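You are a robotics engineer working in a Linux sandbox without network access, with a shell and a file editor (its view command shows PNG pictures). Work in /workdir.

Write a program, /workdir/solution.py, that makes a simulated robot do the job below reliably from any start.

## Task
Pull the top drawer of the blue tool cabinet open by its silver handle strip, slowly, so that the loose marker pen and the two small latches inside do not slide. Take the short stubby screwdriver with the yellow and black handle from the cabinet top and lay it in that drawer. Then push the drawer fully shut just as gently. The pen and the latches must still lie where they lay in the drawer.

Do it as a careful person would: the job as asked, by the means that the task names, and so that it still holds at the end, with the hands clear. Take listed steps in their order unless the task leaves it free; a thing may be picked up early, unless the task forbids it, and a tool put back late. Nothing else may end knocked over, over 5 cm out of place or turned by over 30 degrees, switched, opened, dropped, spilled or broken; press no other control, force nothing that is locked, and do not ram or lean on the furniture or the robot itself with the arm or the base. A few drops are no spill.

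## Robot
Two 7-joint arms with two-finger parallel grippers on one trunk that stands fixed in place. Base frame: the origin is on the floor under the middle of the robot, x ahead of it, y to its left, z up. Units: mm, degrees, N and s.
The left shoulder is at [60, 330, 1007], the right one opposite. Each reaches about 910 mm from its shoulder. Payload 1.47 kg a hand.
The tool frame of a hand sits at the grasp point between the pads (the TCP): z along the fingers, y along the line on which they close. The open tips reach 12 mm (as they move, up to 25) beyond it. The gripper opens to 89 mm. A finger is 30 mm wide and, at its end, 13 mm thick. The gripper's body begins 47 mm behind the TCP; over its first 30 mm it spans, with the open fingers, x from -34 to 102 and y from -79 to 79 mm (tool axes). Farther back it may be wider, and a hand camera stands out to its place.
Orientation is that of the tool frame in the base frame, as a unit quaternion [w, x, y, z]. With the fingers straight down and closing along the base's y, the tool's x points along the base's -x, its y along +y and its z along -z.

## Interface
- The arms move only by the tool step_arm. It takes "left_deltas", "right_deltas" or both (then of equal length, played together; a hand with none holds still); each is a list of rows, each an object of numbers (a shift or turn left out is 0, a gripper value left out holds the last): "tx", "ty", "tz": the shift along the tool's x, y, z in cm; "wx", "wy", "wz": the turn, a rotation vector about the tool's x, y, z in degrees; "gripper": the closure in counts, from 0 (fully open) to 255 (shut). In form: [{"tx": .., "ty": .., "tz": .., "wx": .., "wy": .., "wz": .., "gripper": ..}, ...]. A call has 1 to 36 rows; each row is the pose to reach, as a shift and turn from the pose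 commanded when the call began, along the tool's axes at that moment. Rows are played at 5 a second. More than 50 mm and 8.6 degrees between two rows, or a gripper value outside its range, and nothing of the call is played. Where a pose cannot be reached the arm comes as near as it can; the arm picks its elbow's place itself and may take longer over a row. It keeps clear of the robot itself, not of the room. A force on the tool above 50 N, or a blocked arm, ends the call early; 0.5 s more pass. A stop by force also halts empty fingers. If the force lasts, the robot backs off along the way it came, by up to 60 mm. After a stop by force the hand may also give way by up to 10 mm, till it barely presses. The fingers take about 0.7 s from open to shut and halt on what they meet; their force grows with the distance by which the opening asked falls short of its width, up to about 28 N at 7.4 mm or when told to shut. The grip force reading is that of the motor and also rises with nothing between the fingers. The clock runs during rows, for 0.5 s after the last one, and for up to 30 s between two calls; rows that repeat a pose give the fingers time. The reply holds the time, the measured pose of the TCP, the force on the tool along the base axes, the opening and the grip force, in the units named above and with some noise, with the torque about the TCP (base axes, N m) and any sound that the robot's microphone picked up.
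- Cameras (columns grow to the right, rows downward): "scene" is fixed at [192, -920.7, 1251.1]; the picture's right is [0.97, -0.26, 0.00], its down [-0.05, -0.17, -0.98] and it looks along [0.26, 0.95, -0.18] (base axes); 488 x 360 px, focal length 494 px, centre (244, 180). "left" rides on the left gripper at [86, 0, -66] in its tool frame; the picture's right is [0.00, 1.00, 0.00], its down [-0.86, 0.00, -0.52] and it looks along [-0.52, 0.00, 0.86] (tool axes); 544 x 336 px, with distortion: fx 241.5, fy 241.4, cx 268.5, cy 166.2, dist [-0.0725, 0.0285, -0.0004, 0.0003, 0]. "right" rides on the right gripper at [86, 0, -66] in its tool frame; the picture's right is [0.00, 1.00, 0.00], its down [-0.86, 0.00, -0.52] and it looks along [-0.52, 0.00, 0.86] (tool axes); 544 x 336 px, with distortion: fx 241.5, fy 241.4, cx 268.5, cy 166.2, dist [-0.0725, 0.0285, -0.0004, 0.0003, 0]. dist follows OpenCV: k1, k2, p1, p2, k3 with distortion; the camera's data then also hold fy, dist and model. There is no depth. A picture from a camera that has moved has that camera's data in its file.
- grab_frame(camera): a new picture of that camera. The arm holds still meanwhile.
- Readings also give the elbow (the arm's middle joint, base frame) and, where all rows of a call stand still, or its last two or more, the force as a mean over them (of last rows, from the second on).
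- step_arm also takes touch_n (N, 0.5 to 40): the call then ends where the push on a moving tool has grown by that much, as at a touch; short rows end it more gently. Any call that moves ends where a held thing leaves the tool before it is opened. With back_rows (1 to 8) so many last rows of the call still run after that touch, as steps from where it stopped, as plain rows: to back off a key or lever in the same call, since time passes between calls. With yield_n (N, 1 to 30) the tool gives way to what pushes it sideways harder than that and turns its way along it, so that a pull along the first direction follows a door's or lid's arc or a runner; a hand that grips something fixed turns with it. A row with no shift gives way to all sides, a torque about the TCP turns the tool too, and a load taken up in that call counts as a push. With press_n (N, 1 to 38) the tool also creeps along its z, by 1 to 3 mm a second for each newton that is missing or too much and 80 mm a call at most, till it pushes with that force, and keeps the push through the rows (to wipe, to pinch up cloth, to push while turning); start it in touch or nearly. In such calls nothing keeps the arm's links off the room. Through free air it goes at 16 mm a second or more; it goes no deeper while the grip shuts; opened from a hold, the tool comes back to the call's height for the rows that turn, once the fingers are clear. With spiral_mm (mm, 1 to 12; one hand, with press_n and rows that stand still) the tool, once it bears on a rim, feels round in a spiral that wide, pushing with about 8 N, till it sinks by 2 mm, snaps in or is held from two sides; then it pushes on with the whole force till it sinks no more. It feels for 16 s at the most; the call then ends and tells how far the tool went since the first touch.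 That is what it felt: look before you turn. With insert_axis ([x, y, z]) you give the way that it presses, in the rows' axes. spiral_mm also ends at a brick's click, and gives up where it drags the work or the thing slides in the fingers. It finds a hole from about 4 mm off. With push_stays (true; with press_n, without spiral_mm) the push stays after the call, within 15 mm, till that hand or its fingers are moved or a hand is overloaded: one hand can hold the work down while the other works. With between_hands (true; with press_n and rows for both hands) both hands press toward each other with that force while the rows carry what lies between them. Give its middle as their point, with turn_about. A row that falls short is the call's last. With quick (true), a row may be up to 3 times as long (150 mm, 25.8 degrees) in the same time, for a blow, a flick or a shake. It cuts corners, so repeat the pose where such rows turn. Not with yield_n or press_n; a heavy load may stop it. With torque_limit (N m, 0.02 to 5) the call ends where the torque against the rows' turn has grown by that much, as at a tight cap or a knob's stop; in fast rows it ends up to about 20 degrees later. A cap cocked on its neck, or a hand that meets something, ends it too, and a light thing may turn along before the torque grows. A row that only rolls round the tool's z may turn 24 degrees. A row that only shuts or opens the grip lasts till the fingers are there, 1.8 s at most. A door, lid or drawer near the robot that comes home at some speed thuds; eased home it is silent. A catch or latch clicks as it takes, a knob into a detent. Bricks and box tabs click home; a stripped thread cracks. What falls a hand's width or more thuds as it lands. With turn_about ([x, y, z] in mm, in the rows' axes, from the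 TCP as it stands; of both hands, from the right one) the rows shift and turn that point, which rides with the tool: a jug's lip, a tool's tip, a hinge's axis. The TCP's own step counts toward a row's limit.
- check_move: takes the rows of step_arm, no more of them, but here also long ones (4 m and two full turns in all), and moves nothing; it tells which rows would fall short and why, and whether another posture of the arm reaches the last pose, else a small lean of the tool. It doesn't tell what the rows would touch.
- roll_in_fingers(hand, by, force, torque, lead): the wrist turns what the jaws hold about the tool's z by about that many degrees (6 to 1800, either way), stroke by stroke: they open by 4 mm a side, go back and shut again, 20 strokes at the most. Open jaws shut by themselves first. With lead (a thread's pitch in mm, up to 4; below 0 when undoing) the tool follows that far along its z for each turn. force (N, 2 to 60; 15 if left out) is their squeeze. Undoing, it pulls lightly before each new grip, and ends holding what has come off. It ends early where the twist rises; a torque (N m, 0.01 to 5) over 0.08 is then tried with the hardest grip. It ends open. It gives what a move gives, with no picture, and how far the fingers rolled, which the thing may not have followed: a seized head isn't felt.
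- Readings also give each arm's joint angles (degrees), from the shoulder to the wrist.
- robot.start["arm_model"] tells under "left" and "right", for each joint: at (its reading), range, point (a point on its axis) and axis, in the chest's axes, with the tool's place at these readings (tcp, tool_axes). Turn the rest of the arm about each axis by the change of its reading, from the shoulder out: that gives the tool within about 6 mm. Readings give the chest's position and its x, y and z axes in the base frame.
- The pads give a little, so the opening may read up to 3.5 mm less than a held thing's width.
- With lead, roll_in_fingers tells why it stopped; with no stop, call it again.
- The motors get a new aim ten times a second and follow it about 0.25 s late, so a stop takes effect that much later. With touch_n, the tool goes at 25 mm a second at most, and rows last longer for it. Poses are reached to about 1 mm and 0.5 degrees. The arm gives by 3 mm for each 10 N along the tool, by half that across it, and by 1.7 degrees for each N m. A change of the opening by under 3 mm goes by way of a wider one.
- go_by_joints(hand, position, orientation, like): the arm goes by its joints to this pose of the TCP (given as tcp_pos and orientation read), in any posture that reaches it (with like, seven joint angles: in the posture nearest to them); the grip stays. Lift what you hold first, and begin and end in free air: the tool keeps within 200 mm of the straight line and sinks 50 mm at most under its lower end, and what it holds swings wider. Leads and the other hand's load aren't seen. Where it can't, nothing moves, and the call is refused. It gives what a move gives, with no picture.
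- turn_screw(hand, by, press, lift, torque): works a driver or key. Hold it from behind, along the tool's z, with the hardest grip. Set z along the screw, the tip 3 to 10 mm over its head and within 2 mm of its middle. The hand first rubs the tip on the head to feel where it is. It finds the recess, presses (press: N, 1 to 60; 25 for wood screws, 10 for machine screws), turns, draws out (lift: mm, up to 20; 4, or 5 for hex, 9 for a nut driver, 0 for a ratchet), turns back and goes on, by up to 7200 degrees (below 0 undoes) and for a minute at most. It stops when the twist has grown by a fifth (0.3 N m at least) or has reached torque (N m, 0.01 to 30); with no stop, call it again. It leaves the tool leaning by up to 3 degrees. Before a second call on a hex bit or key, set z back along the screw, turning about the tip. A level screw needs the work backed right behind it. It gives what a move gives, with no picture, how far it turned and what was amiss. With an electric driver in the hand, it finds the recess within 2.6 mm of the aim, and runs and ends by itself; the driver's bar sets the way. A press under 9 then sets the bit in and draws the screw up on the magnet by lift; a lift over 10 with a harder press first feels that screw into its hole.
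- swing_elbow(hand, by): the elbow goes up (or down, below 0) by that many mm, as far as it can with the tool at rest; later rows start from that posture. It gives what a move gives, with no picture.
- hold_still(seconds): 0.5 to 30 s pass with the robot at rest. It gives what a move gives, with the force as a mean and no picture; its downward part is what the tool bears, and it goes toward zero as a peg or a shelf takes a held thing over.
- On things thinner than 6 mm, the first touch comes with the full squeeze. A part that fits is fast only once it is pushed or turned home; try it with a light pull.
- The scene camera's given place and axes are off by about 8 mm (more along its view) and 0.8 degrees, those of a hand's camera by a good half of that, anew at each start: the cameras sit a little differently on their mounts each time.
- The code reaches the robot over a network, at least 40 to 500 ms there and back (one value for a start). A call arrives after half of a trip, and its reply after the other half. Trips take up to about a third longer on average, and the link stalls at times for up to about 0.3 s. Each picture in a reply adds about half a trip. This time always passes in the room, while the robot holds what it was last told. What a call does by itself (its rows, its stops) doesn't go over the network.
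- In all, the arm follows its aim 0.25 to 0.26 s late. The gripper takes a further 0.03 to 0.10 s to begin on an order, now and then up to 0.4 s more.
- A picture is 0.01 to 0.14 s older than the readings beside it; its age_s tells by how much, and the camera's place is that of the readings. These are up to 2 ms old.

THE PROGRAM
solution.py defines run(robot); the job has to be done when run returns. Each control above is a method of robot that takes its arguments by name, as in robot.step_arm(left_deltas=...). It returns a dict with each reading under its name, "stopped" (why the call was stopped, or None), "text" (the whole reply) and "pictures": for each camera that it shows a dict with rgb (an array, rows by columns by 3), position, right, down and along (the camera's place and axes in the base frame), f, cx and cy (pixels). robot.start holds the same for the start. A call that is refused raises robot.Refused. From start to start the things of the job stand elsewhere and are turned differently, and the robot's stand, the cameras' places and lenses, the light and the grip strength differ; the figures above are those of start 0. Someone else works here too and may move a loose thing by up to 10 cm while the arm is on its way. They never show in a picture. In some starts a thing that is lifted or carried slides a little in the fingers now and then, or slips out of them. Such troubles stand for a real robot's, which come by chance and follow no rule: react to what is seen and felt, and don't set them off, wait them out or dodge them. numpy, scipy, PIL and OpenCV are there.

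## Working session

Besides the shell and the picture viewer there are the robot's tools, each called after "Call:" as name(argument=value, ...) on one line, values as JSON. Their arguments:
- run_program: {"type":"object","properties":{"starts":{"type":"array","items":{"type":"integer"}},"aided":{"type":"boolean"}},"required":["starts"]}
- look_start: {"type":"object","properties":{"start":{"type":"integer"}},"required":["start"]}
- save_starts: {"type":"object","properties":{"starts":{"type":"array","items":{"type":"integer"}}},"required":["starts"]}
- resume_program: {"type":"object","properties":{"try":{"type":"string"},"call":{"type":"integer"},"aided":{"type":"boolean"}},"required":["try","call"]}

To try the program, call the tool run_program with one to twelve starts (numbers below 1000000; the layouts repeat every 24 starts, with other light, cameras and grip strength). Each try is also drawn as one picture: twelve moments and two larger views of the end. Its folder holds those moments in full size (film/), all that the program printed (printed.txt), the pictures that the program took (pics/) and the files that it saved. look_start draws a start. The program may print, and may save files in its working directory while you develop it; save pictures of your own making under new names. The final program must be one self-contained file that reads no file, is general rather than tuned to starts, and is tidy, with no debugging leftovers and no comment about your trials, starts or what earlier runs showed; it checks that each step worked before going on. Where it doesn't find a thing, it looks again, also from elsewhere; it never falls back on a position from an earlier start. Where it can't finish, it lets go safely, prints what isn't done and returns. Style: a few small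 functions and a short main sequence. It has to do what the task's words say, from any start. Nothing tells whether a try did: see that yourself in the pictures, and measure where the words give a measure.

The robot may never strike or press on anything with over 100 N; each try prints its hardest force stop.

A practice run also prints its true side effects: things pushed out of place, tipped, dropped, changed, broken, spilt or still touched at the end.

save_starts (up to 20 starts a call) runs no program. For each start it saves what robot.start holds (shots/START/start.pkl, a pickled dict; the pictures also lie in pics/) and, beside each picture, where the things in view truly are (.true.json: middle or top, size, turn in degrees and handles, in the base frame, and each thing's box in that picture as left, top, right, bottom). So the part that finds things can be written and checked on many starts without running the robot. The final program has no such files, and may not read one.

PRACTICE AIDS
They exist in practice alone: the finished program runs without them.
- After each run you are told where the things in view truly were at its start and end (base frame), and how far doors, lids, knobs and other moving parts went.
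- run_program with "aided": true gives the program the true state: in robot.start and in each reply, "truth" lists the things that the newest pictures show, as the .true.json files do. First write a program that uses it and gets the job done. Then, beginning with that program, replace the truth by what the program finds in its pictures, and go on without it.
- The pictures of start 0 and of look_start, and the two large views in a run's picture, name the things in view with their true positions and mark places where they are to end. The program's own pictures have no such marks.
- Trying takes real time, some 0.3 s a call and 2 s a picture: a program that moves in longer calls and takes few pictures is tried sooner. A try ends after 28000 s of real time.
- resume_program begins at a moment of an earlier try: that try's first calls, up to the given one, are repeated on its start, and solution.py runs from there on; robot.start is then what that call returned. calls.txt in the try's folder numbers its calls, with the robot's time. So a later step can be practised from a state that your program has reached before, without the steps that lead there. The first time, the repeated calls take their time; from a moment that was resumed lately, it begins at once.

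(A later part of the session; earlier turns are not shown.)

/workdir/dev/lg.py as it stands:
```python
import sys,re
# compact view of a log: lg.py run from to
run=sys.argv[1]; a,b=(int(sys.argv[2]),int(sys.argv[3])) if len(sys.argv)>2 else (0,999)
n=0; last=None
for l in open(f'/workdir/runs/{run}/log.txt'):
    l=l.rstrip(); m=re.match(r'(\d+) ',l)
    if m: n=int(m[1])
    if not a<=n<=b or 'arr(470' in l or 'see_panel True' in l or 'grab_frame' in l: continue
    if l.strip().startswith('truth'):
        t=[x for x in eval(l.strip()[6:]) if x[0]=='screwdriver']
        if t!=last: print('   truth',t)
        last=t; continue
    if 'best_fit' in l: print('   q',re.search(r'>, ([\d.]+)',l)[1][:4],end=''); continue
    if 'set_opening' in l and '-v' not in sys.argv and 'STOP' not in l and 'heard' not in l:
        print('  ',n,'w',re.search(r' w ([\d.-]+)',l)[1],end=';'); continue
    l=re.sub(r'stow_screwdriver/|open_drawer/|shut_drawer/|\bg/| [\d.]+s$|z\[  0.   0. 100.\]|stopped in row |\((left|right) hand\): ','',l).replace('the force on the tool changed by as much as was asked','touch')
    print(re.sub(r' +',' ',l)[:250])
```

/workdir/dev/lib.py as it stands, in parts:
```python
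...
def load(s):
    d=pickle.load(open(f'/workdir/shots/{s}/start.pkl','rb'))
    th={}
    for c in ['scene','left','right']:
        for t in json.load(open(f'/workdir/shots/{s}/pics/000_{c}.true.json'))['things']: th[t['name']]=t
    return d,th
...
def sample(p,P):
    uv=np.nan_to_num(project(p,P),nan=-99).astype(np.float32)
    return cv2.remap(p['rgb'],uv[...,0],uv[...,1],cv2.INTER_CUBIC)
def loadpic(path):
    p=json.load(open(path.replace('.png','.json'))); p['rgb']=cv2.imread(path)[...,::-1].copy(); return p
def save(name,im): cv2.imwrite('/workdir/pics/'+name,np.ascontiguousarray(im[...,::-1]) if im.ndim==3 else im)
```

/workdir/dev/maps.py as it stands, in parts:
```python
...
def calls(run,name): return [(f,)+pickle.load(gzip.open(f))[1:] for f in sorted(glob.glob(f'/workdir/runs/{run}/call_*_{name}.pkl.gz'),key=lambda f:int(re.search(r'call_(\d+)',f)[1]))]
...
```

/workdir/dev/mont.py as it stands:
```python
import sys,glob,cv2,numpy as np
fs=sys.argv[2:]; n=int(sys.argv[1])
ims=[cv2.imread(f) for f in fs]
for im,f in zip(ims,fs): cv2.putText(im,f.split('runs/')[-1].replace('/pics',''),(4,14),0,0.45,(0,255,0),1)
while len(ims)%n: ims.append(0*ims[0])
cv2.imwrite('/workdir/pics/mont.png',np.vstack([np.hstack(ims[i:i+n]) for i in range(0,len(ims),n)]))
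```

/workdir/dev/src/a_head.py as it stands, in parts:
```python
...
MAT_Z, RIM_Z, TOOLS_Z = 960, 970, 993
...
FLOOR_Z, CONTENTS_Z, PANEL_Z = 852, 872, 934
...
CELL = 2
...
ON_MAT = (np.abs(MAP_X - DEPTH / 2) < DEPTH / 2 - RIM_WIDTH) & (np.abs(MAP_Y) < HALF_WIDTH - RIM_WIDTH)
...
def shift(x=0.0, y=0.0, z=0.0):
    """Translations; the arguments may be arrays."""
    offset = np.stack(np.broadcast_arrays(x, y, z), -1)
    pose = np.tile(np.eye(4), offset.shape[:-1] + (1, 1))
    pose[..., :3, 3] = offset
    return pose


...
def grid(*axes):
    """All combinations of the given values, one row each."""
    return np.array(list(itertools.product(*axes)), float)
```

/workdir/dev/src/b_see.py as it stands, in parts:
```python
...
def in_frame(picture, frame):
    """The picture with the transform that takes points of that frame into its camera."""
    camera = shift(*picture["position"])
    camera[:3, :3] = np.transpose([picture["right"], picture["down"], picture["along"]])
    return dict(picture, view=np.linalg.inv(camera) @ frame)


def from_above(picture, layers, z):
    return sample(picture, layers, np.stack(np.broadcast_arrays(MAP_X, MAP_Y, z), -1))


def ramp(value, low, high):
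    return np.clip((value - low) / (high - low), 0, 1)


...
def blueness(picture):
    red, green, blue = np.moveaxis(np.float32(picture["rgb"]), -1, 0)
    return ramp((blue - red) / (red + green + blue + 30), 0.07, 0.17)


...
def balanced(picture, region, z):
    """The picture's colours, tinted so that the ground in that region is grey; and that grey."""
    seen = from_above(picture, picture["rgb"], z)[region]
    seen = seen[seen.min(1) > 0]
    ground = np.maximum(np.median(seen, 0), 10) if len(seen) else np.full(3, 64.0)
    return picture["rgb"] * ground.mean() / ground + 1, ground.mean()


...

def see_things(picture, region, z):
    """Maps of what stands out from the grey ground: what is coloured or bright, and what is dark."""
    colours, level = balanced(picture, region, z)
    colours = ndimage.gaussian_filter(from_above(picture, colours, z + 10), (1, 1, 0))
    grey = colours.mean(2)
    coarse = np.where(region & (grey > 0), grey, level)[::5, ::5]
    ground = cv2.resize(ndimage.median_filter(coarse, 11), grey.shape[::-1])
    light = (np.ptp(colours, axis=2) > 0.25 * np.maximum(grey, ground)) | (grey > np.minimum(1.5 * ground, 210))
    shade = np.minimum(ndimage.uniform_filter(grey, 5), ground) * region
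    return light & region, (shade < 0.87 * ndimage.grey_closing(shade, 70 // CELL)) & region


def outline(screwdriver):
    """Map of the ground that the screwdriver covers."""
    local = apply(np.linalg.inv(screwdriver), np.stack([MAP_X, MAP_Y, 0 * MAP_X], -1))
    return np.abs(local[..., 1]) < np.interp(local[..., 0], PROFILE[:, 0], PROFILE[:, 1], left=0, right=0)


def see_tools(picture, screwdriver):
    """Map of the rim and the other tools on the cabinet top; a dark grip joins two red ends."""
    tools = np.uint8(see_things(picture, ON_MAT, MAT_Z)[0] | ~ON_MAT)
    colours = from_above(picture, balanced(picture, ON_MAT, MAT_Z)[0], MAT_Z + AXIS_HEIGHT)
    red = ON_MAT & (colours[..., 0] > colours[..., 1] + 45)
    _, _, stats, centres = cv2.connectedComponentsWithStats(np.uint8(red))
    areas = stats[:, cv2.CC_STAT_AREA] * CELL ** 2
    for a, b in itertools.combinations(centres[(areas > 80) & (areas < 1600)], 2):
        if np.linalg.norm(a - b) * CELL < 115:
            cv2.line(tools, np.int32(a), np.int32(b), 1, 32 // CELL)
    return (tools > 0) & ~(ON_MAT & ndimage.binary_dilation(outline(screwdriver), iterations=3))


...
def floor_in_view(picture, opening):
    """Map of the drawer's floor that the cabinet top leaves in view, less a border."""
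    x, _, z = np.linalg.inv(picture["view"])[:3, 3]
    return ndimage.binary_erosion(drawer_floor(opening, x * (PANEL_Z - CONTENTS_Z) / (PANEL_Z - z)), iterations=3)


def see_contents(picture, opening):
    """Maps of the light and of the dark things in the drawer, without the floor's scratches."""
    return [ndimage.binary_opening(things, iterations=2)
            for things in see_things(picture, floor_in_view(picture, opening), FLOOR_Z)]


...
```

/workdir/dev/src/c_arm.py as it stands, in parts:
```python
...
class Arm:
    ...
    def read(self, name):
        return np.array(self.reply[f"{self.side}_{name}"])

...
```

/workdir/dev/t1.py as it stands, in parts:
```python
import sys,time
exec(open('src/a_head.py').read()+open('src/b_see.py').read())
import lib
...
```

```bash
cd /workdir; python3 dev/lg.py 013_start15 24 75 | cut -c1-200;  python3 dev/lg.py 013_start18 24 62 | cut -c1-200
```

```text
   truth [('screwdriver', [679.0, 94.0, 976.0], -17.0)]
 > see_panel False
25 t78.1 look_in_drawer/look_at/swing l [356.6, -64.1, 1126.2] F [0.0, 0.8, 0.3] w 88.7 q [62, -12, 6, 114, -41, 66, 81]
 > see_screwdriver None
27 t80.3 look_on_top/look_at/swing l [644.2, -3.9, 1253.4] F [0.3, -0.7, 0.1] w 88.7 q [37, 20, 1, 60, -26, 68, 40]
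   q 0.88 > see_screwdriver <[ 93.5 104.8 960. ] x[ 95. -31. 0.] >
29 t83.3 look_on_top/look_at/swing l [623.2, 114.2, 1128.0] F [0.7, -0.8, 0.0] w 88.7 q [20, 1, 1, 101, 0, 46, 0]
   q 0.90 > see_screwdriver <[ 94.1 101.7 960. ] x[ 95. -30. 0.] >
 > plan_transfer (left, [21.6 22.9 0. 64.4 -0.7 82.7 4.2], <[ 91.9 102.4 992.4] x[ 94. -29. 17.] z[ 17. -5. -98.]>, 68, <[-120.6 206.5 884.4] x[72. 67. 17.] z[ 13. 12. -98.]>)
31 t88.7 pick/swing l [635.7, 105.3, 1120.1] F [0.4, 0.0, 0.7] w 88.7 q [21, 23, 1, 65, -2, 83, 5]
32 t90.3 pick/travel/line l [647.2, 101.2, 1051.4] F [-0.2, -0.1, -0.3] w 88.7 q [20, 23, 2, 76, -1, 71, 4]
   q 0.87 > see_screwdriver <[ 93.9 102. 960. ] x[ 95. -30. 0.] >
 > displacement <[-0.2 0.3 0. ] x[100. 0. 0.] >
   34 w 68.0;35 t93.9 pick/travel/line l [651.5, 101.5, 1036.6] F [0.2, -0.4, 0.1] w 68.0 q [20, 24, 1, 77, -1, 69, 4]
36 t97.9 pick/line l [657.2, 98.0, 992.6] F [0.9, -0.2, 0.0] w 68.0 q [20, 25, 1, 82, -2, 63, 5]
   q 0.88 > see_screwdriver <[ 91. 102.4 960. ] x[ 96. -29. 0.] >
 > displacement <[-2.9 0.4 0. ] x[100. 0. 0.] >
   38 w 35.7; > pick True
39 t104.1 lay/line l [656.9, 97.4, 1041.4] F [-0.6, 0.4, -0.3] w 0.0 q [21, 25, 1, 74, -2, 70, 5] STOP 6 the held thing left the tool; the commanded pose is now the
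40 t105.7 rise/travel/line l [642.8, 100.0, 1121.4] F [0.4, -0.3, 0.1] w 0.0 q [21, 25, 2, 61, -2, 84, 5]
   41 w 88.7;42 t109.7 look_in_drawer/look_at/swing l [356.6, -3.0, 1125.3] F [1.2, -0.1, -0.1] w 88.7 q [57, -23, 6, 126, -38, 62, 76]
   truth [('screwdriver', [677.0, 89.0, 976.0], -16.0)]
 > see_panel False
44 t110.9 look_in_drawer/look_at/swing l [357.2, 56.6, 1125.6] F [-0.3, 0.3, -1.0] w 88.7 q [50, -34, 7, 134, -34, 59, 69]
 > see_panel False
46 t112.3 look_in_drawer/look_at/swing l [356.5, -63.6, 1125.8] F [0.2, -1.0, -0.9] w 88.7 q [62, -12, 5, 115, -41, 66, 81]
 > see_screwdriver None
48 t114.9 look_on_top/look_at/swing l [623.3, 112.6, 1129.6] F [0.6, 0.7, 0.3] w 88.7 q [36, 2, -15, 101, 1, 47, -1]
   q 0.88 > see_screwdriver <[ 91.9 96.2 960. ] x[ 97. -23. 0.] >
 > plan_transfer (left, [22.6 23.1 0.1 64.1 -1.7 82.9 9.5], <[ 89.7 96.7 992.4] x[ 96. -22. 17.] z[ 17. -4. -98.]>, 68, <[-117.3 206.5 884.4] x[-72. 67. 17.] z[-13. 12. -98.]>)
50 t119.4 pick/swing l [633.8, 98.5, 1120.1] F [0.3, 0.4, -0.1] w 88.7 q [24, 23, -3, 64, 0, 83, 9]
51 t121.0 pick/travel/line l [645.7, 94.6, 1050.8] F [0.0, 0.3, -0.4] w 88.7 q [24, 23, -2, 76, -1, 71, 9]
   q 0.87 > see_screwdriver <[ 91.4 96.2 960. ] x[ 97. -23. 0.] >
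 > displacement <[-0.5 0. 0. ] x[100. 0. 0.] >
   53 w 67.3;54 t124.6 pick/travel/line l [647.0, 93.9, 1036.8] F [0.7, -0.2, 0.7] w 67.3 q [24, 24, -2, 77, 0, 70, 9]
55 t128.8 pick/line l [654.6, 93.3, 992.7] F [0.3, -1.3, -0.2] w 67.3 q [24, 25, -2, 82, -1, 63, 9]
   q 0.87 > see_screwdriver <[ 88.4 96.7 960. ] x[ 98. -21. 0.] >
 > displacement <[-2.9 0.5 0. ] x[100. 0. 0.] >
   57 w 36.1; > pick True
58 t134.6 lay/line l [655.2, 92.8, 1040.0] F [0.6, -0.2, 0.1] w 36.1 q [24, 25, -2, 74, -1, 71, 9]
59 t141.6 lay/line l [635.8, 202.5, 1039.5] F [-0.7, 0.0, -0.5] w 36.1 q [29, 36, -26, 56, 9, 98, 144]
60 t145.4 lay/line l [448.9, 202.5, 1040.8] F [0.1, -0.7, -0.4] w 36.1 q [44, -6, -23, 110, -6, 86, 160]
61 t148.2 lay/line l [449.5, 201.7, 919.0] F [-0.6, 0.1, -1.1] w 36.1 q [43, -1, -22, 125, -5, 66, 159]
62 t152.3 lay/set_down/line l [449.2, 201.2, 884.9] F [-0.1, 0.5, 0.3] w 36.1 q [42, 2, -22, 128, -4, 60, 159] STOP 17 touch; the
   63 w 42.5;   64 w 54.5;65 t158.0 set_down/travel/line l [449.2, 202.3, 924.9] F [-0.4, -1.2, 0.4] w 54.5 q [42, -2, -22, 124, -5, 66, 159]
66 t160.4 rise/travel/line l [447.2, 204.0, 1119.4] F [1.0, -0.1, -0.2] w 54.5 q [40, -5, -18, 96, -5, 98, 158]
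   67 w 88.8;68 t164.6 look_in_drawer/look_at/swing l [356.6, -3.8, 1126.0] F [0.0, -0.1, -0.5] w 88.8 q [58, -23, 5, 125, -39, 62, 77]
   truth [('screwdriver', [433.0, 217.0, 868.0], 136.0)]
 > see_panel False
70 t165.7 look_in_drawer/look_at/swing l [356.9, 56.5, 1124.9] F [1.4, -0.7, 0.0] w 88.8 q [50, -34, 6, 134, -35, 59, 69]
 > see_panel False
72 t167.3 look_in_drawer/look_at/swing l [356.9, -64.1, 1125.7] F [-0.7, 0.1, -0.4] w 88.8 q [61, -12, 6, 115, -40, 65, 81]
   q 0.83 > see_screwdriver <[-112.8 208.6 852. ] x[-78. 63. 0.] >
 > same_contents True
74 t170.3 grip_strip/swing l [251.0, -73.1, 1120.0] F [-0.5, -0.4, 0.1] w 88.8 q [73, -28, 16, 150, -101, 63, 38]
75 t173.5 grip_strip/travel/line l [251.3, -74.4, 916.7] F [-0.1, 0.6, -0.4] w 88.8 q [71, 10, 23, 153, -111, 87, 71]
   truth [('screwdriver', [829.0, -144.0, 976.0], -39.0)]
   q 0.81 > see_screwdriver <[ 236.9 -124.1 960. ] x[ 77. -63. 0.] >
25 t86.5 look_on_top/look_at/swing r [765.3, -137.7, 1129.0] F [0.4, -0.1, 1.0] w 88.8 q [15, 30, 0, 61, 0, 57, 0]
   q 0.85 > see_screwdriver <[ 238.2 -126.1 960. ] x[ 77. -63. 0.] >
 > plan_transfer (right, [ 41. 35.4 -0.1 57.6 -49.8 80.4 85.9], <[ 230.6 -119.8 993. ] x[ 50. -41. 77.] z[ 59. -49. -64.]>, 68, <[-117.4 70.1 885. ] x[-6. 64. 77.] z[ -8. 76. -64.]>)
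27 t93.3 pick/swing r [679.4, -27.9, 1120.6] F [0.0, 0.0, -0.1] w 88.8 q [43, 35, -3, 58, -48, 80, 86]
28 t95.6 pick/travel/line r [762.2, -92.5, 1030.6] F [-0.8, -0.7, 0.2] w 88.8 q [33, 42, -5, 61, -48, 64, 86]
   q 0.82 > see_screwdriver <[ 241.3 -123. 960. ] x[ 77. -64. 0.] >
 > displacement <[3.1 3.1 0. ] x[100. 0. 0.] >
   30 w 67.6;31 t100.3 pick/travel/line r [772.9, -99.7, 1021.0] F [0.9, -0.2, -0.5] w 67.6 q [32, 44, -5, 59, -48, 64, 86]
32 t104.5 pick/line r [798.2, -119.6, 993.7] F [0.4, 0.3, -0.6] w 67.6 q [30, 49, -6, 56, -47, 61, 85]
   q 0.79 > see_screwdriver <[ 242.8 -124.9 960. ] x[ 78. -62. 0.] >
 > displacement <[ 1.4 -1.9 0. ] x[100. 0. 0.] >
   34 w 35.6; > pick True
35 t112.0 lay/line r [797.8, -118.0, 1039.1] F [-0.2, -0.4, 0.9] w 0.0 q [30, 49, -5, 49, -45, 66, 80] STOP 6 the held thing left the tool; the commanded pose is now the
36 t114.3 rise/travel/line r [722.8, -57.8, 1120.7] F [0.2, 0.5, 0.4] w 0.0 q [39, 41, -5, 50, -45, 78, 80]
   37 w 88.8;38 t118.9 look_in_drawer/look_at/swing r [357.3, -4.8, 1125.2] F [-0.6, -0.7, 0.8] w 88.8 q [56, -25, 6, 127, -38, 62, 76]
   truth [('screwdriver', [824.0, -158.0, 976.0], -40.0)]
 > see_screwdriver None
40 t122.1 look_on_top/look_at/swing r [766.8, -140.1, 1128.9] F [-0.1, 0.1, -0.5] w 88.8 q [15, 31, 0, 61, 0, 57, 0]
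   q 0.89 > see_screwdriver <[ 233.9 -138.6 960. ] x[ 83. -56. 0.] >
 > plan_transfer (right, [ 32. 31.1 0.2 61.2 -38. 72.9 72.5], <[ 227. -134. 994.1] x[ 64. -43. 64.] z[ 53. -36. -77.]>, 68, <[-106.9 71.7 886.1] x[ 5. 76. 64.] z[ 4. 64. -77.]>)
42 t127.7 pick/swing r [705.0, -79.0, 1120.4] F [0.6, -0.3, 0.3] w 88.8 q [32, 31, 0, 62, -38, 72, 72]
43 t129.7 pick/travel/line r [762.4, -116.9, 1039.2] F [0.3, -0.3, 1.7] w 88.8 q [27, 38, -2, 63, -37, 62, 72]
   q 0.85 > see_screwdriver <[ 236.1 -135.5 960. ] x[ 83. -56. 0.] >
 > displacement <[2.1 3.1 0. ] x[100. 0. 0.] >
   45 w 67.9;46 t134.2 pick/travel/line r [771.6, -117.8, 1027.6] F [-0.1, 0.4, -0.1] w 67.9 q [27, 40, -2, 61, -37, 61, 72]
47 t138.4 pick/line r [793.6, -133.7, 994.7] F [-0.1, -0.2, -0.9] w 67.9 q [24, 45, -3, 60, -37, 57, 72]
   q 0.82 > see_screwdriver <[ 238.8 -137.2 960. ] x[ 83. -56. 0.] >
 > displacement <[ 2.7 -1.8 0. ] x[100. 0. 0.] >
   49 w 36.0; > pick True
50 t145.5 lay/line r [794.5, -133.2, 1040.2] F [0.3, -0.4, -1.0] w 36.0 q [24, 45, -2, 52, -35, 63, 68]
51 t151.7 lay/line r [634.9, 68.3, 1040.1] F [0.7, 0.4, -1.6] w 36.0 q [-13, 43, 59, 78, -5, 52, -54]
52 t155.6 lay/line r [458.5, 66.3, 1038.5] F [0.1, -0.6, -0.5] w 35.7 q [-53, 23, 97, 120, 10, 34, -55]
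53 t158.6 lay/line r [460.4, 68.6, 921.7] F [0.1, 0.2, -1.2] w 35.7 q [-34, 30, 76, 128, 7, 18, -60]
54 t162.8 lay/set_down/line r [458.5, 67.4, 887.2] F [0.1, -0.3, 0.7] w 35.7 q [-29, 33, 71, 130, 6, 13, -61] STOP 17 touch; the
   55 w 41.9;   56 w 53.9;57 t169.6 set_down/travel/line r [458.5, 67.7, 927.9] F [0.3, -0.2, 0.1] w 53.9 q [-36, 30, 78, 128, 7, 18, -59]
58 t172.2 rise/travel/line r [457.0, 68.6, 1120.1] F [0.4, -0.5, -0.8] w 53.9 q [-58, 22, 105, 110, 8, 46, -49]
   59 w 88.8;60 t177.8 look_in_drawer/look_at/swing r [357.2, -4.8, 1125.9] F [0.6, -1.0, 0.9] w 88.8 q [56, -24, 6, 126, -38, 62, 76]
   truth [('screwdriver', [462.0, 105.0, 868.0], 81.0)]
   q 0.83 > see_screwdriver <[-113.4 88.5 852. ] x[ 6. 100. 0.] >
 > same_contents True
62 t181.5 grip_strip/swing r [251.9, 75.4, 1119.8] F [0.1, 0.3, -0.3] w 88.8 q [73, -27, 16, 150, -101, 63, 38]
```

```bash
cd /workdir; python3 dev/lg.py 013_start0 0 79 | cut -c1-200; ls runs/013_start0/pics runs/013_start7/pics | grep png | tr '\n' ' '
```

```text
   truth [('screwdriver', [681.0, 159.0, 976.0], -58.0)]
   q 0.44 > see_cabinet <[612.2 112.5 0. ] x[70. 71. 0.] >
 > frame [612.2 112.5] 45.5
 > plan_pull (left, <[-34. 110. 916.] x[-57. -82. 0.] z[ 82. -57. -0.]>, [ 50 10 0 130 -130 70 70])
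1 t8.7 run/alone/park/swing r [279.9, -420.0, 1267.1] F [-0.2, 0.1, 0.1] w 88.8 q [-23, -31, 0, 93, 0, 118, -2]
2 t12.9 grip_strip/swing l [468.3, 122.9, 1120.4] F [0.5, 0.0, -0.9] w 88.9 q [50, -26, 1, 150, -106, 66, 37]
3 t16.1 grip_strip/travel/line l [468.9, 123.0, 915.9] F [0.2, -0.2, -0.3] w 88.9 q [50, 9, 5, 152, -114, 83, 72]
   4 w 0.1;5 t22.9 grip_strip/line l [493.3, 146.9, 915.9] F [0.2, -0.2, -0.3] w 0.1 q [46, 9, 2, 153, -120, 81, 74] STOP 21 touch; the
6 t24.6 grip_strip/travel/line l [488.8, 144.9, 915.7] F [0.6, 0.0, 0.7] w 0.1 q [47, 8, 2, 153, -119, 81, 74]
   7 w 52.7;8 t29.0 grip_strip/line l [510.0, 165.1, 916.0] F [-0.3, 0.3, 0.0] w 52.7 q [43, 8, 0, 153, -125, 79, 75]
   9 w 29.0;   10 w 23.8; > grip_strip -29.71108705605423
 > frame [615.2 115.6] 45.5
11 t37.5 slide_drawer/line l [508.4, 163.3, 916.2] F [13.4, 5.3, 0.1] w 23.8 q [44, 9, 0, 152, -123, 80, 74]
12 t45.0 slide_drawer/line l [488.4, 143.9, 916.3] F [3.7, 1.6, 0.1] w 23.8 q [46, 9, 3, 153, -119, 81, 73]
13 t52.1 slide_drawer/line l [439.2, 94.9, 916.2] F [3.6, 3.1, -0.7] w 23.8 q [53, 10, 10, 150, -106, 86, 71]
14 t59.2 slide_drawer/line l [389.6, 45.1, 916.2] F [1.1, 5.2, 0.2] w 23.8 q [59, 14, 16, 145, -95, 92, 68]
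15 t66.3 slide_drawer/line l [340.8, -4.0, 916.2] F [0.4, 5.9, 0.8] w 23.8 q [65, 20, 21, 137, -88, 99, 66]
   16 w 29.1;   17 w 52.4;18 t72.9 leave_strip/travel/line l [312.6, -33.8, 916.6] F [-0.9, -0.1, -1.0] w 52.4 q [68, 24, 23, 132, -85, 102, 65]
19 t75.4 rise/travel/line l [313.4, -32.9, 1120.6] F [0.4, 0.3, 0.3] w 52.4 q [64, -6, 25, 131, -83, 96, 36]
   20 w 88.6; > frame [614.5 114.8] 44.95
 > open_drawer 239.0728968327443
21 t79.4 look_in_drawer/look_at/swing l [467.7, -32.0, 1125.7] F [-0.7, -0.2, 0.2] w 88.6 q [55, 17, 6, 77, -42, 97, 104]
 > see_screwdriver None
23 t82.2 look_on_top/look_at/swing l [629.8, 129.2, 1251.7] F [0.3, -0.3, 0.0] w 88.6 q [36, 20, 2, 62, -51, 90, 79]
   q 0.85 > see_screwdriver <[ 87.1 5.9 960. ] x[-25. -97. 0.] >
25 t85.7 look_on_top/look_at/swing l [633.5, 189.3, 1128.9] F [0.1, -0.3, -0.4] w 88.6 q [11, -1, 2, 104, 0, 46, 0]
   q 0.81 > see_screwdriver <[ 82.9 3.2 960. ] x[-23. -97. 0.] >
 > plan_transfer (left, [ 5.9 13.7 -1.3 79.5 16.8 75.2 -56.2], <[ 83.9 7.6 993.8] x[-21. -92. 34.] z[ -8. -33. -94.]>, 68, <[-108.3 67. 885.8] x[ 69. -64. 34.] z[ 25. -23. -94.]>)
27 t94.1 pick/swing l [644.1, 217.7, 1119.7] F [0.2, 0.6, -0.5] w 88.6 q [4, 14, 2, 80, 16, 75, -55]
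28 t95.8 pick/travel/line l [656.4, 197.6, 1048.1] F [0.0, -0.1, -0.6] w 88.6 q [5, 16, 3, 89, 16, 64, -57]
   truth [('screwdriver', [786.0, 184.0, 972.0], -54.0)]
   q 0.80 > see_screwdriver <[164.6 -51.1 960. ] x[-23. -97. 0.] >
 > displacement None
   30 w 88.6; > pick False
31 t99.7 rise/travel/line l [657.4, 197.2, 1122.2] F [-0.5, 0.3, -0.3] w 88.6 q [5, 17, 3, 74, 15, 76, -53]
32 t101.7 look_on_top/look_at/swing l [632.2, 184.9, 1129.1] F [0.4, 0.1, 0.4] w 88.6 q [13, -1, 1, 104, 0, 46, 0]
   truth [('screwdriver', [793.0, 188.0, 969.0], -66.0)]
   q 0.80 > see_screwdriver <[184.7 -54.2 960. ] x[-36. -93. 0.] >
 > plan_transfer (left, [ -5.1 39.7 0.8 43.6 27.9 84.4 -82.6], <[184.9 -52.5 998.3] x[-51. -71. 50.] z[-16. -49. -86.]>, 50, <[-140.4 65.6 890.3] x[-67. -55. 50.] z[-28. -43. -86.]>)
34 t107.1 pick/swing l [748.5, 272.5, 1120.4] F [-0.6, -0.3, -0.7] w 88.6 q [-7, 40, 5, 43, 25, 84, -82]
35 t108.8 pick/travel/line l [769.4, 236.8, 1048.0] F [0.4, 0.1, -0.6] w 88.6 q [-4, 40, 5, 55, 25, 71, -83]
   q 0.78 > see_screwdriver <[183.4 -56.8 960. ] x[-34. -94. 0.] >
 > displacement <[-1.3 -2.6 0. ] x[100. 0. 0.] >
   37 w 50.0;38 t112.9 pick/travel/line l [772.1, 224.8, 1037.2] F [-0.1, -0.4, -0.4] w 50.0 q [-2, 41, 6, 56, 25, 70, -83]
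39 t116.9 pick/line l [783.5, 206.4, 998.9] F [0.2, 0.1, -0.1] w 50.0 q [1, 44, 2, 56, 28, 66, -84]
   q 0.74 > see_screwdriver <[185.1 -57.6 960. ] x[-41. -91. 0.] >
 > displacement <[ 1.7 -0.8 0. ] x[100. 0. 0.] >
   41 w 36.6; > pick True
42 t122.7 lay/line l [783.4, 206.2, 1040.3] F [-0.1, -0.1, -0.4] w 36.6 q [1, 46, 2, 47, 26, 73, -81]
43 t126.2 lay/line l [617.1, 210.7, 1039.1] F [-0.6, 0.1, -1.0] w 36.6 q [-4, 11, 6, 98, 32, 67, -103]
44 t130.5 lay/line l [469.5, 61.0, 1040.3] F [0.1, 0.2, -0.9] w 36.6 q [6, -12, 17, 125, 36, 53, -89]
45 t133.4 lay/line l [468.9, 63.2, 925.9] F [-0.2, -0.5, -0.5] w 36.6 q [9, -4, 18, 135, 44, 36, -100]
46 t137.5 lay/set_down/line l [468.5, 63.7, 891.3] F [-0.1, -0.1, -0.1] w 36.6 q [10, 0, 18, 136, 48, 31, -105] STOP 17 touch; the
   47 w 42.4;   48 w 54.6;49 t143.7 set_down/travel/line l [468.8, 62.9, 930.8] F [-0.4, 0.2, 0.7] w 54.6 q [9, -4, 17, 135, 44, 37, -100]
50 t146.2 rise/travel/line l [468.8, 63.8, 1120.8] F [0.0, -0.2, 0.0] w 54.6 q [7, -14, 14, 114, 32, 65, -82]
   51 w 88.9;52 t152.5 look_in_drawer/look_at/swing l [467.5, -32.3, 1126.3] F [-0.4, 0.0, -0.6] w 88.9 q [53, 17, 7, 77, -42, 97, 104]
   truth [('screwdriver', [475.0, 43.0, 861.0], -84.0)]
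   q 0.84 > see_screwdriver <[-133. 63.6 852. ] x[-63. -78. 0.] >
 > same_contents True
54 t155.6 grip_strip/swing l [315.6, -28.0, 1120.0] F [0.4, 0.2, 0.4] w 88.9 q [76, -7, 13, 133, -84, 96, 36]
55 t158.9 grip_strip/travel/line l [315.7, -28.1, 916.9] F [0.7, 0.4, 0.3] w 88.9 q [78, 21, 12, 134, -84, 97, 66]
   56 w 0.1;57 t163.6 grip_strip/line l [323.3, -20.0, 916.0] F [-0.1, 0.0, -0.8] w 0.1 q [77, 20, 11, 135, -85, 96, 66] STOP 10 touch; the
58 t165.3 grip_strip/travel/line l [320.4, -23.9, 915.9] F [-0.1, 0.1, 0.5] w 0.1 q [77, 20, 12, 135, -85, 97, 66]
   59 w 52.4;60 t169.7 grip_strip/line l [341.1, -2.5, 916.1] F [-0.4, -1.0, -0.2] w 52.4 q [75, 19, 10, 138, -87, 95, 67]
   61 w 29.1;   62 w 23.3; > grip_strip -272.21643199465495
63 t180.9 slide_drawer/line l [388.6, 45.2, 915.7] F [-4.7, -3.0, 0.5] w 23.3 q [69, 14, 6, 146, -96, 90, 70]
64 t188.4 slide_drawer/line l [442.0, 98.7, 915.9] F [-3.6, -3.4, 0.8] w 23.3 q [62, 10, 0, 152, -108, 84, 72]
65 t195.5 slide_drawer/line l [492.7, 149.2, 915.9] F [-2.0, -4.9, -0.6] w 23.3 q [54, 8, -7, 154, -121, 80, 75]
66 t201.2 slide_drawer/line l [508.5, 165.0, 916.1] F [4.9, 1.0, -0.3] w 23.3 q [52, 9, -9, 153, -124, 79, 76]
67 t202.9 run/line l [508.7, 165.4, 916.1] F [2.7, 0.5, 3.7] w 23.3 q [52, 9, -9, 153, -125, 79, 76] heard: click
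68 t204.6 run/line l [508.8, 165.5, 916.1] F [2.1, 0.1, 1.0] w 23.3 q [52, 9, -9, 153, -125, 79, 76]
69 t206.2 run/line l [509.3, 165.6, 915.8] F [0.5, -0.3, 4.5] w 23.3 q [52, 9, -9, 153, -125, 79, 76]
70 t207.9 run/line l [509.8, 166.1, 915.8] F [-3.8, -2.3, 4.7] w 23.3 q [52, 9, -9, 153, -126, 79, 76]
71 t209.6 run/line l [510.0, 166.5, 915.8] F [-5.6, -2.9, 5.2] w 23.3 q [52, 9, -9, 153, -126, 79, 76]
72 t211.3 run/line l [510.0, 166.6, 915.8] F [-6.4, -5.9, 4.9] w 23.3 q [52, 9, -9, 153, -126, 79, 76]
73 t213.4 run/line l [510.0, 166.5, 915.8] F [-3.3, -2.8, 3.7] w 23.3 q [52, 9, -9, 153, -126, 79, 76]
   74 w 29.5;   75 w 51.9;76 t220.0 leave_strip/travel/line l [487.5, 145.5, 915.8] F [0.7, 0.0, 0.4] w 51.9 q [55, 8, -6, 153, -120, 80, 74]
77 t222.4 rise/travel/line l [486.2, 145.3, 1120.4] F [-0.1, 0.2, -0.2] w 51.9 q [53, -27, -7, 151, -113, 64, 38]
   78 w 88.5;79 t227.4 run/let_go/park/swing l [279.6, 419.9, 1266.8] F [-0.8, 0.1, 0.3] w 88.5 q [-22, -31, 0, 93, 0, 118, -2]
000_left.png 000_right.png 000_scene.png 033_left.png 035_left.png 038_left.png 042_left.png 047_left.png 051_left.png 056_left.png 073_left.png 000_left.png 000_right.png 000_scene.png 033_right.png 035_right.png 037_right.png 040_right.png 044_left.png 048_left.png 053_left.png 057_left.png 062_left.png 068_left.png 073_right.png 078_right.png 094_right.png 096_right.png 098_right.png 
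```

```bash
cd /workdir; python3 dev/mont.py 2 runs/013_start0/pics/042_left.png runs/013_start0/pics/047_left.png runs/013_start0/pics/056_left.png runs/013_start0/pics/073_left.png runs/013_start7/pics/068_left.png runs/013_start7/pics/078_right.png
```

```text
(no output)
```

View /workdir/pics/mont.png

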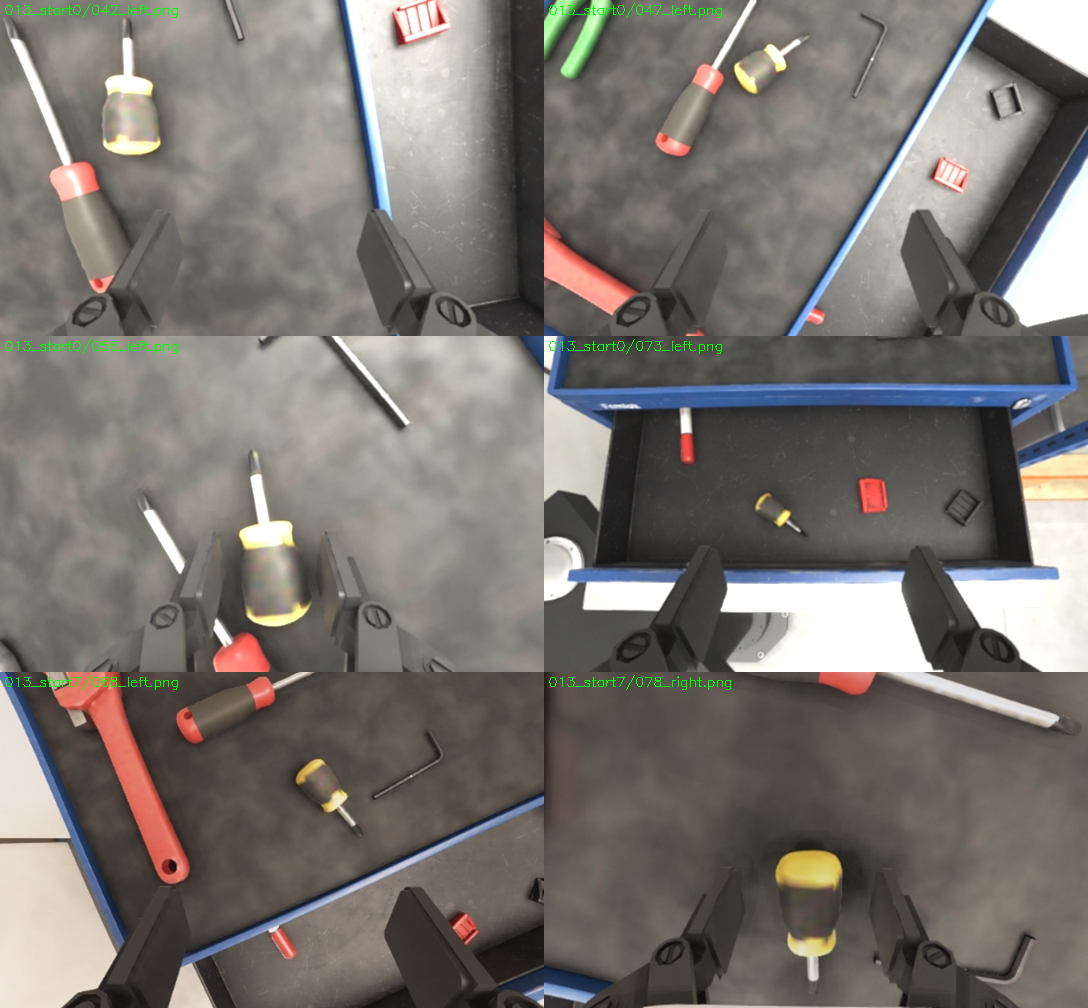

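```bash
cd /workdir/dev; cat > t6.py <<'EOF'
import sys,glob,gzip,pickle
exec(''.join(open(f'src/{n}.py').read() for n in('a_head','b_see','c_arm','d_plan','e_job')))
import lib
np.set_printoptions(precision=2,suppress=True,linewidth=190)
for d in sorted(glob.glob('/workdir/runs/01[1-3]*')):
    c=sorted(glob.glob(d+'/call_*see_screwdriver*'))
    if not c: continue
    p=pickle.load(gzip.open(c[0]))[1][0]
    cam=shift(*p['position']); cam[:3,:3]=np.transpose([p['right'],p['down'],p['along']]); frame=cam@p['view']
    out=[]
    for f in sorted(glob.glob(d+'/pics/*.png'))[3:]:
        q=in_frame(lib.loadpic(f),frame); pos=np.linalg.inv(q['view'])[:3,3]
        if pos[0]>-100 or abs(pos[2]-1232)>10: continue
        r=[]
        for opening in (238,150):
            points = grid(np.arange(-8, 28, 3) - opening, range(-250, 251, 20), [PANEL_Z]).reshape(12, -1, 3)
            b=sample(q, blueness(q), points)
            red, green, blue = np.moveaxis(np.float32(q["rgb"]), -1, 0)
            b2=sample(q,ramp((blue - red) / (np.minimum(red + green + blue,400) + 30), 0.07, 0.17),points)
            r+=[b.mean(1).max(),(b>0.1).mean(1).max(),b2.mean(1).max()]
        out.append(np.array(r)[[0,1,2,5]])
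    print(d.split('/')[-1],*out[:4])
EOF
python3 t6.py
```

```text
011_start1 [0.53 0.81 0.53 0.  ] [0.56 0.81 0.64 0.  ] [0.56 0.85 0.68 0.  ]
011_start4 [0.59 0.85 0.71 0.  ] [0.64 0.77 0.64 0.  ]
012_start12 [0.64 0.81 0.75 0.  ] [0.64 0.81 0.71 0.  ]
012_start14 [0.53 0.77 0.73 0.  ] [1. 1. 1. 0.]
012_start2 [0.7  0.81 0.76 0.  ] [0.65 0.85 0.76 0.  ] [0.66 0.85 0.78 0.  ]
012_start23 [0.73 0.81 0.8  0.  ] [0.51 0.73 0.66 0.  ]
012_start3 [0.77 0.85 0.84 0.  ] [0.76 0.85 0.82 0.  ]
012_start5 [0.56 0.81 0.63 0.  ] [0.54 0.73 0.68 0.  ]
012_start8 [0.42 0.73 0.59 0.  ] [0.42 0.73 0.58 0.  ] [0.43 0.73 0.62 0.  ] [0.42 0.73 0.63 0.  ]
013_start0 [0.59 0.81 0.73 0.  ] [0.58 0.77 0.74 0.  ]
013_start10 [0.7  0.85 0.75 0.  ] [0.5  0.73 0.58 0.  ]
013_start11 [0.44 0.62 0.58 0.  ] [0.4  0.54 0.51 0.  ] [0.35 0.54 0.5  0.  ] [0.49 0.62 0.53 0.  ]
013_start13 [0.68 0.81 0.75 0.  ] [0.6  0.81 0.72 0.  ]
013_start14 [0.53 0.77 0.73 0.  ] [0.3  0.5  0.44 0.  ] [0.29 0.54 0.42 0.  ] [0.35 0.54 0.53 0.  ]
013_start15 [0.34 0.62 0.43 0.  ] [0.33 0.58 0.46 0.  ] [0.43 0.62 0.46 0.  ] [0.36 0.62 0.47 0.  ]
013_start16 [0.62 0.85 0.72 0.  ] [0.35 0.54 0.51 0.  ] [0.36 0.54 0.56 0.  ] [0.45 0.62 0.6  0.  ]
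013_start17 [0.75 0.85 0.84 0.  ] [0.61 0.85 0.7  0.  ]
013_start18 [0.49 0.85 0.68 0.  ] [0.47 0.85 0.63 0.  ] [0.5  0.85 0.62 0.  ]
013_start6 [0.54 0.73 0.62 0.  ] [0.52 0.73 0.61 0.  ]
013_start7 [0.33 0.58 0.38 0.  ] [0.26 0.46 0.34 0.  ] [0.41 0.58 0.44 0.  ] [0.31 0.54 0.4  0.  ]
013_start9 [0.58 0.77 0.7  0.  ] [0.59 0.77 0.66 0.  ]
```

```bash
cd /workdir; python3 dev/mont.py 2 runs/013_start7/pics/033_right.png runs/013_start7/pics/035_right.png $(ls runs/013_start15/pics/*png | sed -n 4p) $(ls runs/013_start11/pics/*png | sed -n 4p); grep '> frame' runs/013_start*/log.txt | cut -c6-
```

```text
013_start0/log.txt:   > frame [612.2 112.5] 45.5
013_start0/log.txt:   > frame [615.2 115.6] 45.5
013_start0/log.txt:   > frame [614.5 114.8] 44.95
013_start10/log.txt:   > frame [516.2 -46.1] 0.31
013_start10/log.txt:   > frame [515.3 -46.1] 0.31
013_start10/log.txt:   > frame [515.7 -46.1] -0.29
013_start11/log.txt:   > frame [513.8 -52.3] 0.44
013_start11/log.txt:   > frame [515.5 -52.3] 0.44
013_start11/log.txt:   > frame [515.8 -52.3] -0.19
013_start13/log.txt:   > frame [558.1  -5.5] 0.56
013_start13/log.txt:   > frame [566.3  -5.4] 0.56
013_start13/log.txt:   > frame [565.7  -5.4] 0.12
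013_start14/log.txt:   > frame [ 511.9 -110.2] 0.75
013_start14/log.txt:   > frame [ 515.9 -110.1] 0.75
013_start14/log.txt:   > frame [ 515.3 -110.1] -0.26
013_start15/log.txt:   > frame [564.4  -3.9] 0.06
013_start15/log.txt:   > frame [565.5  -3.9] 0.06
013_start15/log.txt:   > frame [565.7  -3.9] -0.1
013_start16/log.txt:   > frame [509.7 -39.8] -0.38
013_start16/log.txt:   > frame [515.7 -39.9] -0.38
013_start16/log.txt:   > frame [515.5 -39.9] -0.12
013_start17/log.txt:   > frame [524.4 -46.9] -0.12
013_start17/log.txt:   > frame [515.5 -46.9] -0.12
013_start17/log.txt:   > frame [515.6 -46.9] -0.26
013_start18/log.txt:   > frame [563.1  -3.9] 0.63
013_start18/log.txt:   > frame [566.5  -3.9] 0.63
013_start18/log.txt:   > frame [565.8  -3.9] 0.17
013_start6/log.txt:   > frame [514.4 -56.2] 0.5
013_start6/log.txt:   > frame [515.3 -56.2] 0.5
013_start6/log.txt:   > frame [515.7 -56.2] -0.26
013_start7/log.txt:   > frame [506.9 -40.6] -0.19
013_start7/log.txt:   > frame [515.  -40.7] -0.19
013_start7/log.txt:   > frame [515.7 -40.7] 0.17
013_start9/log.txt:   > frame [508.8  12.5] 0.56
013_start9/log.txt:   > frame [514.6  12.6] 0.56
013_start9/log.txt:   > frame [515.8  12.6] -0.19
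```

View /workdir/pics/mont.png

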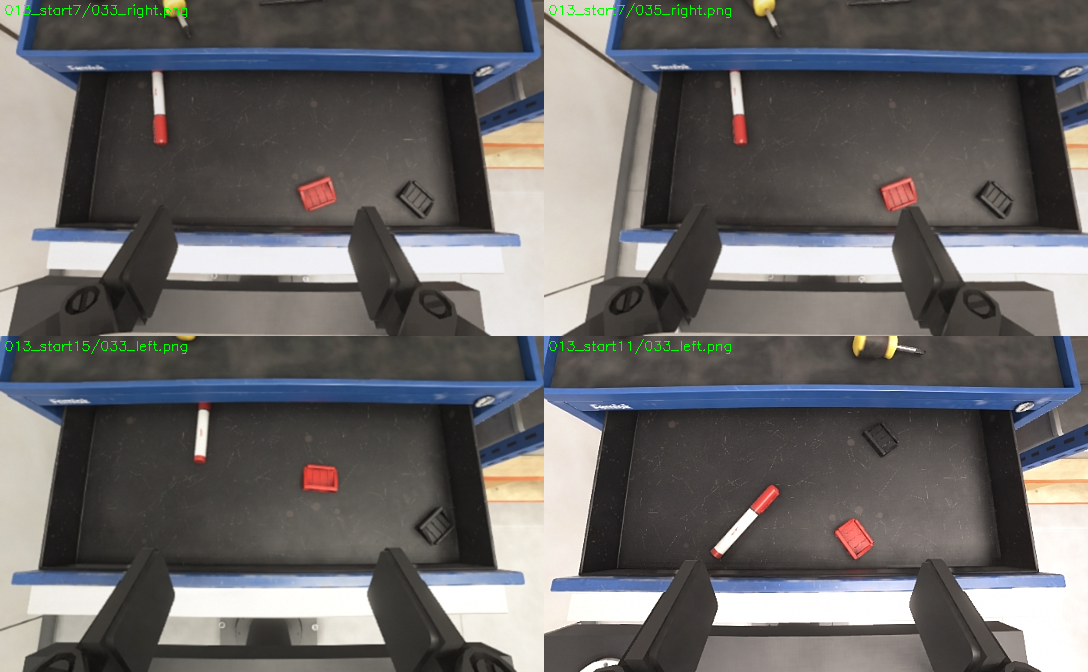

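```bash
cd /workdir/dev; cat maps.py; python3 maps.py d '013*'
```

```text
import sys,gzip,pickle,glob,re
exec(''.join(open(f'/workdir/dev/src/{n}.py').read() for n in('a_head','b_see')))
import lib
def calls(run,name): return [(f,)+pickle.load(gzip.open(f))[1:] for f in sorted(glob.glob(f'/workdir/runs/{run}/call_*_{name}.pkl.gz'),key=lambda f:int(re.search(r'call_(\d+)',f)[1]))]
def overlay(p,z,m,gain=1.5):
    im=np.uint8(np.clip(from_above(p,p['rgb'],z)*gain,0,255)).copy()
    e=m&~ndimage.binary_erosion(m); im[e]=(0,255,0); return im[::-1,::-1]
if __name__=='__main__':
    out=[]; kind=sys.argv[1]
    for run in sorted(sum([glob.glob('/workdir/runs/'+p) for p in sys.argv[2:]],[])):
        run=run.split('/')[-1]
        if kind=='d':
            cs=calls(run,'see_contents')
            if not cs: continue
            a=cs[0][1]; im=overlay(a[0],FLOOR_Z+10,np.any(see_contents(*a[:2]),0),2)[240:400,50:370].copy()
        else:
            cs=calls(run,'see_tools')
            if not cs: continue
            a=cs[-1][1]; im=overlay(a[0],MAT_Z+10,see_tools(*a),1)
            i,j=(540-a[1][0,3])/2,(420-a[1][1,3])/2
            im=cv2.getRectSubPix(np.ascontiguousarray(im),(213,160),(float(j),float(i)))
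        cv2.putText(im,run,(2,10),0,0.35,(255,255,0),1); out.append(im)
    n=3 if kind=='d' else 4
    while len(out)%n: out.append(0*out[0])
    im=np.vstack([np.hstack(out[i:i+n]) for i in range(0,len(out),n)]); lib.save(f'maps_{kind}.png',cv2.resize(im,None,fx=1.5,fy=1.5))
```

View /workdir/pics/maps_d.png

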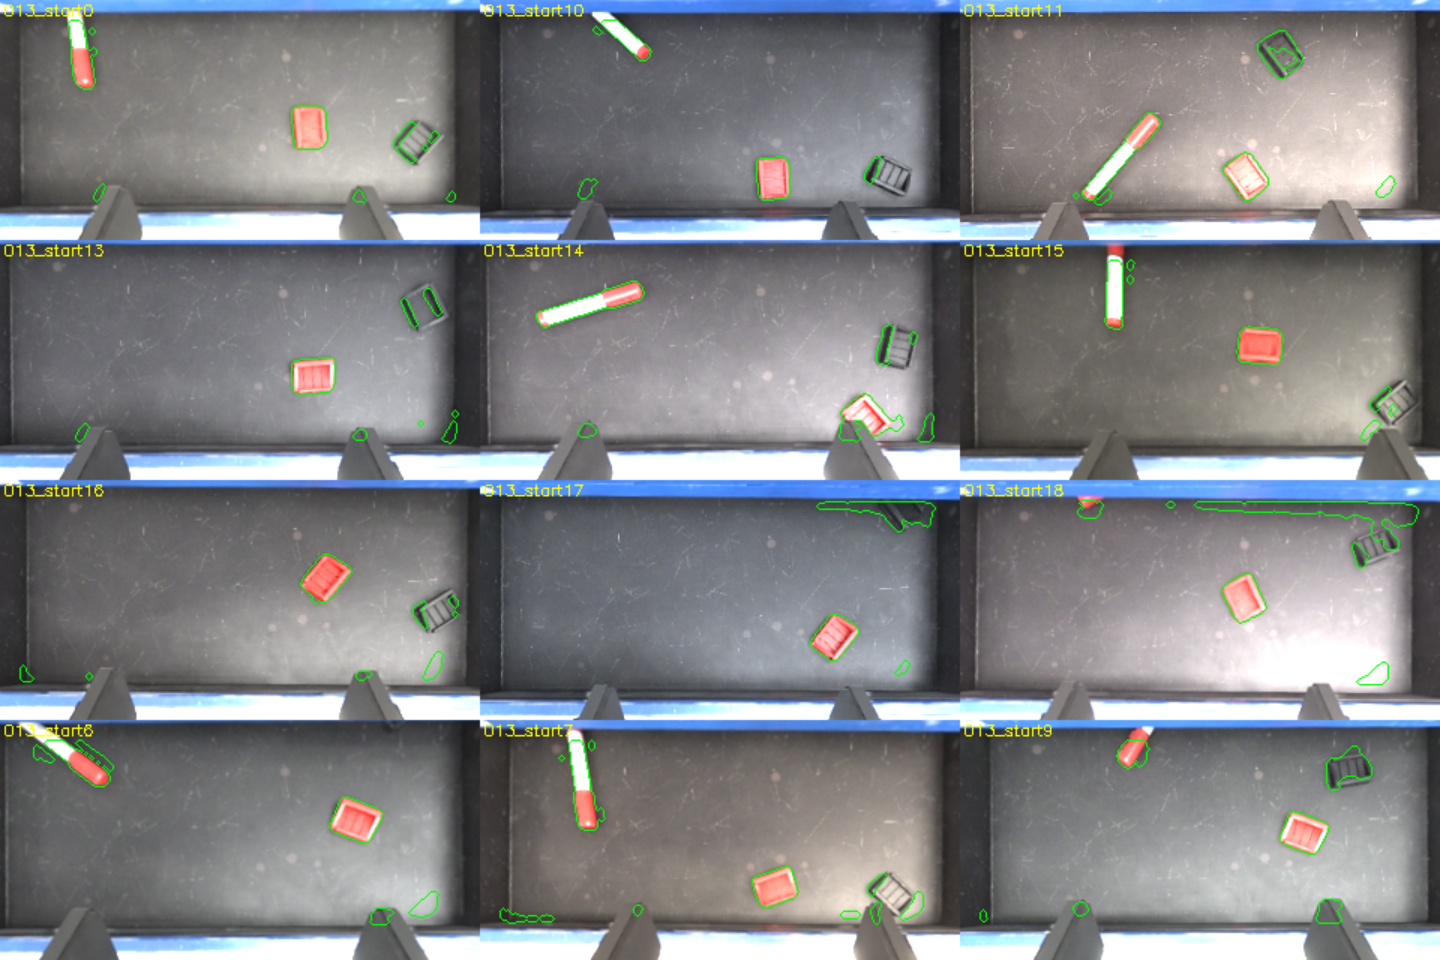

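```bash
cd /workdir/dev; python3 - <<'EOF'
import re
p='src/b_see.py'; s=open(p).read()
a=s.index('def see_things'); b=s.index('def outline')
s=s[:a]+'''def see_things(picture, region, z):
    """Maps of what stands out from the grey ground: what is coloured, what is bright, what is dark."""
    colours, level = balanced(picture, region, z)
    colours = ndimage.gaussian_filter(from_above(picture, colours, z + 10), (0.7, 0.7, 0))
    grey = colours.mean(2)
    coarse = np.where(region & (grey > 0), grey, level)[::5, ::5]
    ground = cv2.resize(ndimage.median_filter(coarse, 11), grey.shape[::-1])
    smooth = ndimage.median_filter(grey, 7) * region
    around = ndimage.grey_closing(np.minimum(smooth, 1.3 * ground), 70 // CELL)
    dark = ndimage.grey_opening(grey, 1) < 0.8 * np.minimum(around, ndimage.grey_opening(around, 1))
    return [region & things for things in (np.ptp(colours, axis=2) > 0.25 * np.maximum(grey, ground),
                                           grey > np.minimum(1.5 * ground, 210), dark)]


'''+s[b:]
s=s.replace('tools = np.uint8(see_things(picture, ON_MAT, MAT_Z)[0] | ~ON_MAT)','tools = np.uint8(np.any(see_things(picture, ON_MAT, MAT_Z)[:2], 0) | ~ON_MAT)')
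s=s.replace('''    """Maps of the light and of the dark things in the drawer, without the floor's scratches."""
    return [ndimage.binary_opening(things, iterations=2)''','''    """Maps of the coloured, the bright and the dark things in the drawer, without the floor's scratches."""
    return [ndimage.binary_opening(things, iterations=1)''')
open('/workdir/dev/b_try.py','w').write(s)
EOF
cat > m7.py <<'EOF'
import sys,gzip,pickle,glob,re
exec(open('/workdir/dev/src/a_head.py').read()+open('/workdir/dev/src/b_see.py').read())
import lib
from maps import calls
def things(picture,region,z):
    colours, level = balanced(picture, region, z)
    colours = ndimage.gaussian_filter(from_above(picture, colours, z + 10), (0.7, 0.7, 0))
    grey = colours.mean(2)
    coarse = np.where(region & (grey > 0), grey, level)[::5, ::5]
    ground = cv2.resize(ndimage.median_filter(coarse, 11), grey.shape[::-1])
    col=np.ptp(colours, axis=2) > 0.25 * np.maximum(grey, ground)
    bright=grey > np.minimum(1.5 * ground, 210)
    shade=ndimage.grey_opening(np.where(col,ground,grey),4)*region
    r=shade/np.maximum(ndimage.grey_closing(ndimage.grey_opening(shade,15),70//CELL),1)
    shade=np.minimum(ndimage.grey_opening(grey,4),1.25*ground)*region
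    r=shade/np.maximum(ndimage.grey_closing(shade,70//CELL),1)
    return col&region,bright&region,(r<float(sys.argv[1]))&region
out=[]
for run in sorted(sum([glob.glob('/workdir/runs/'+p) for p in sys.argv[2:]],[])):
    run=run.split('/')[-1]; cs=calls(run,'see_contents')
    if not cs: continue
    p,op=cs[0][1][:2]
    ms=[ndimage.binary_opening(m,iterations=2) for m in things(p,floor_in_view(p,op),FLOOR_Z)]
    im=np.uint8(np.clip(from_above(p,p['rgb'],FLOOR_Z+10)*1.5,0,255)).copy()
    for m,c in zip(ms,((0,255,255),(255,0,255),(0,255,0))): im[m&~ndimage.binary_erosion(m)]=c
    im=im[::-1,::-1][260:390,50:370].copy(); cv2.putText(im,run,(2,10),0,0.35,(255,255,0),1); out.append(im)
while len(out)%4: out.append(0*out[0])
im=np.vstack([np.hstack(out[i:i+4]) for i in range(0,len(out),4)]); lib.save('maps_d.png',cv2.resize(im,None,fx=1.25,fy=1.25))
EOF
rm b_try.py; python3 m7.py 0.82 '01[1-3]*'
```

```text
(no output)
```

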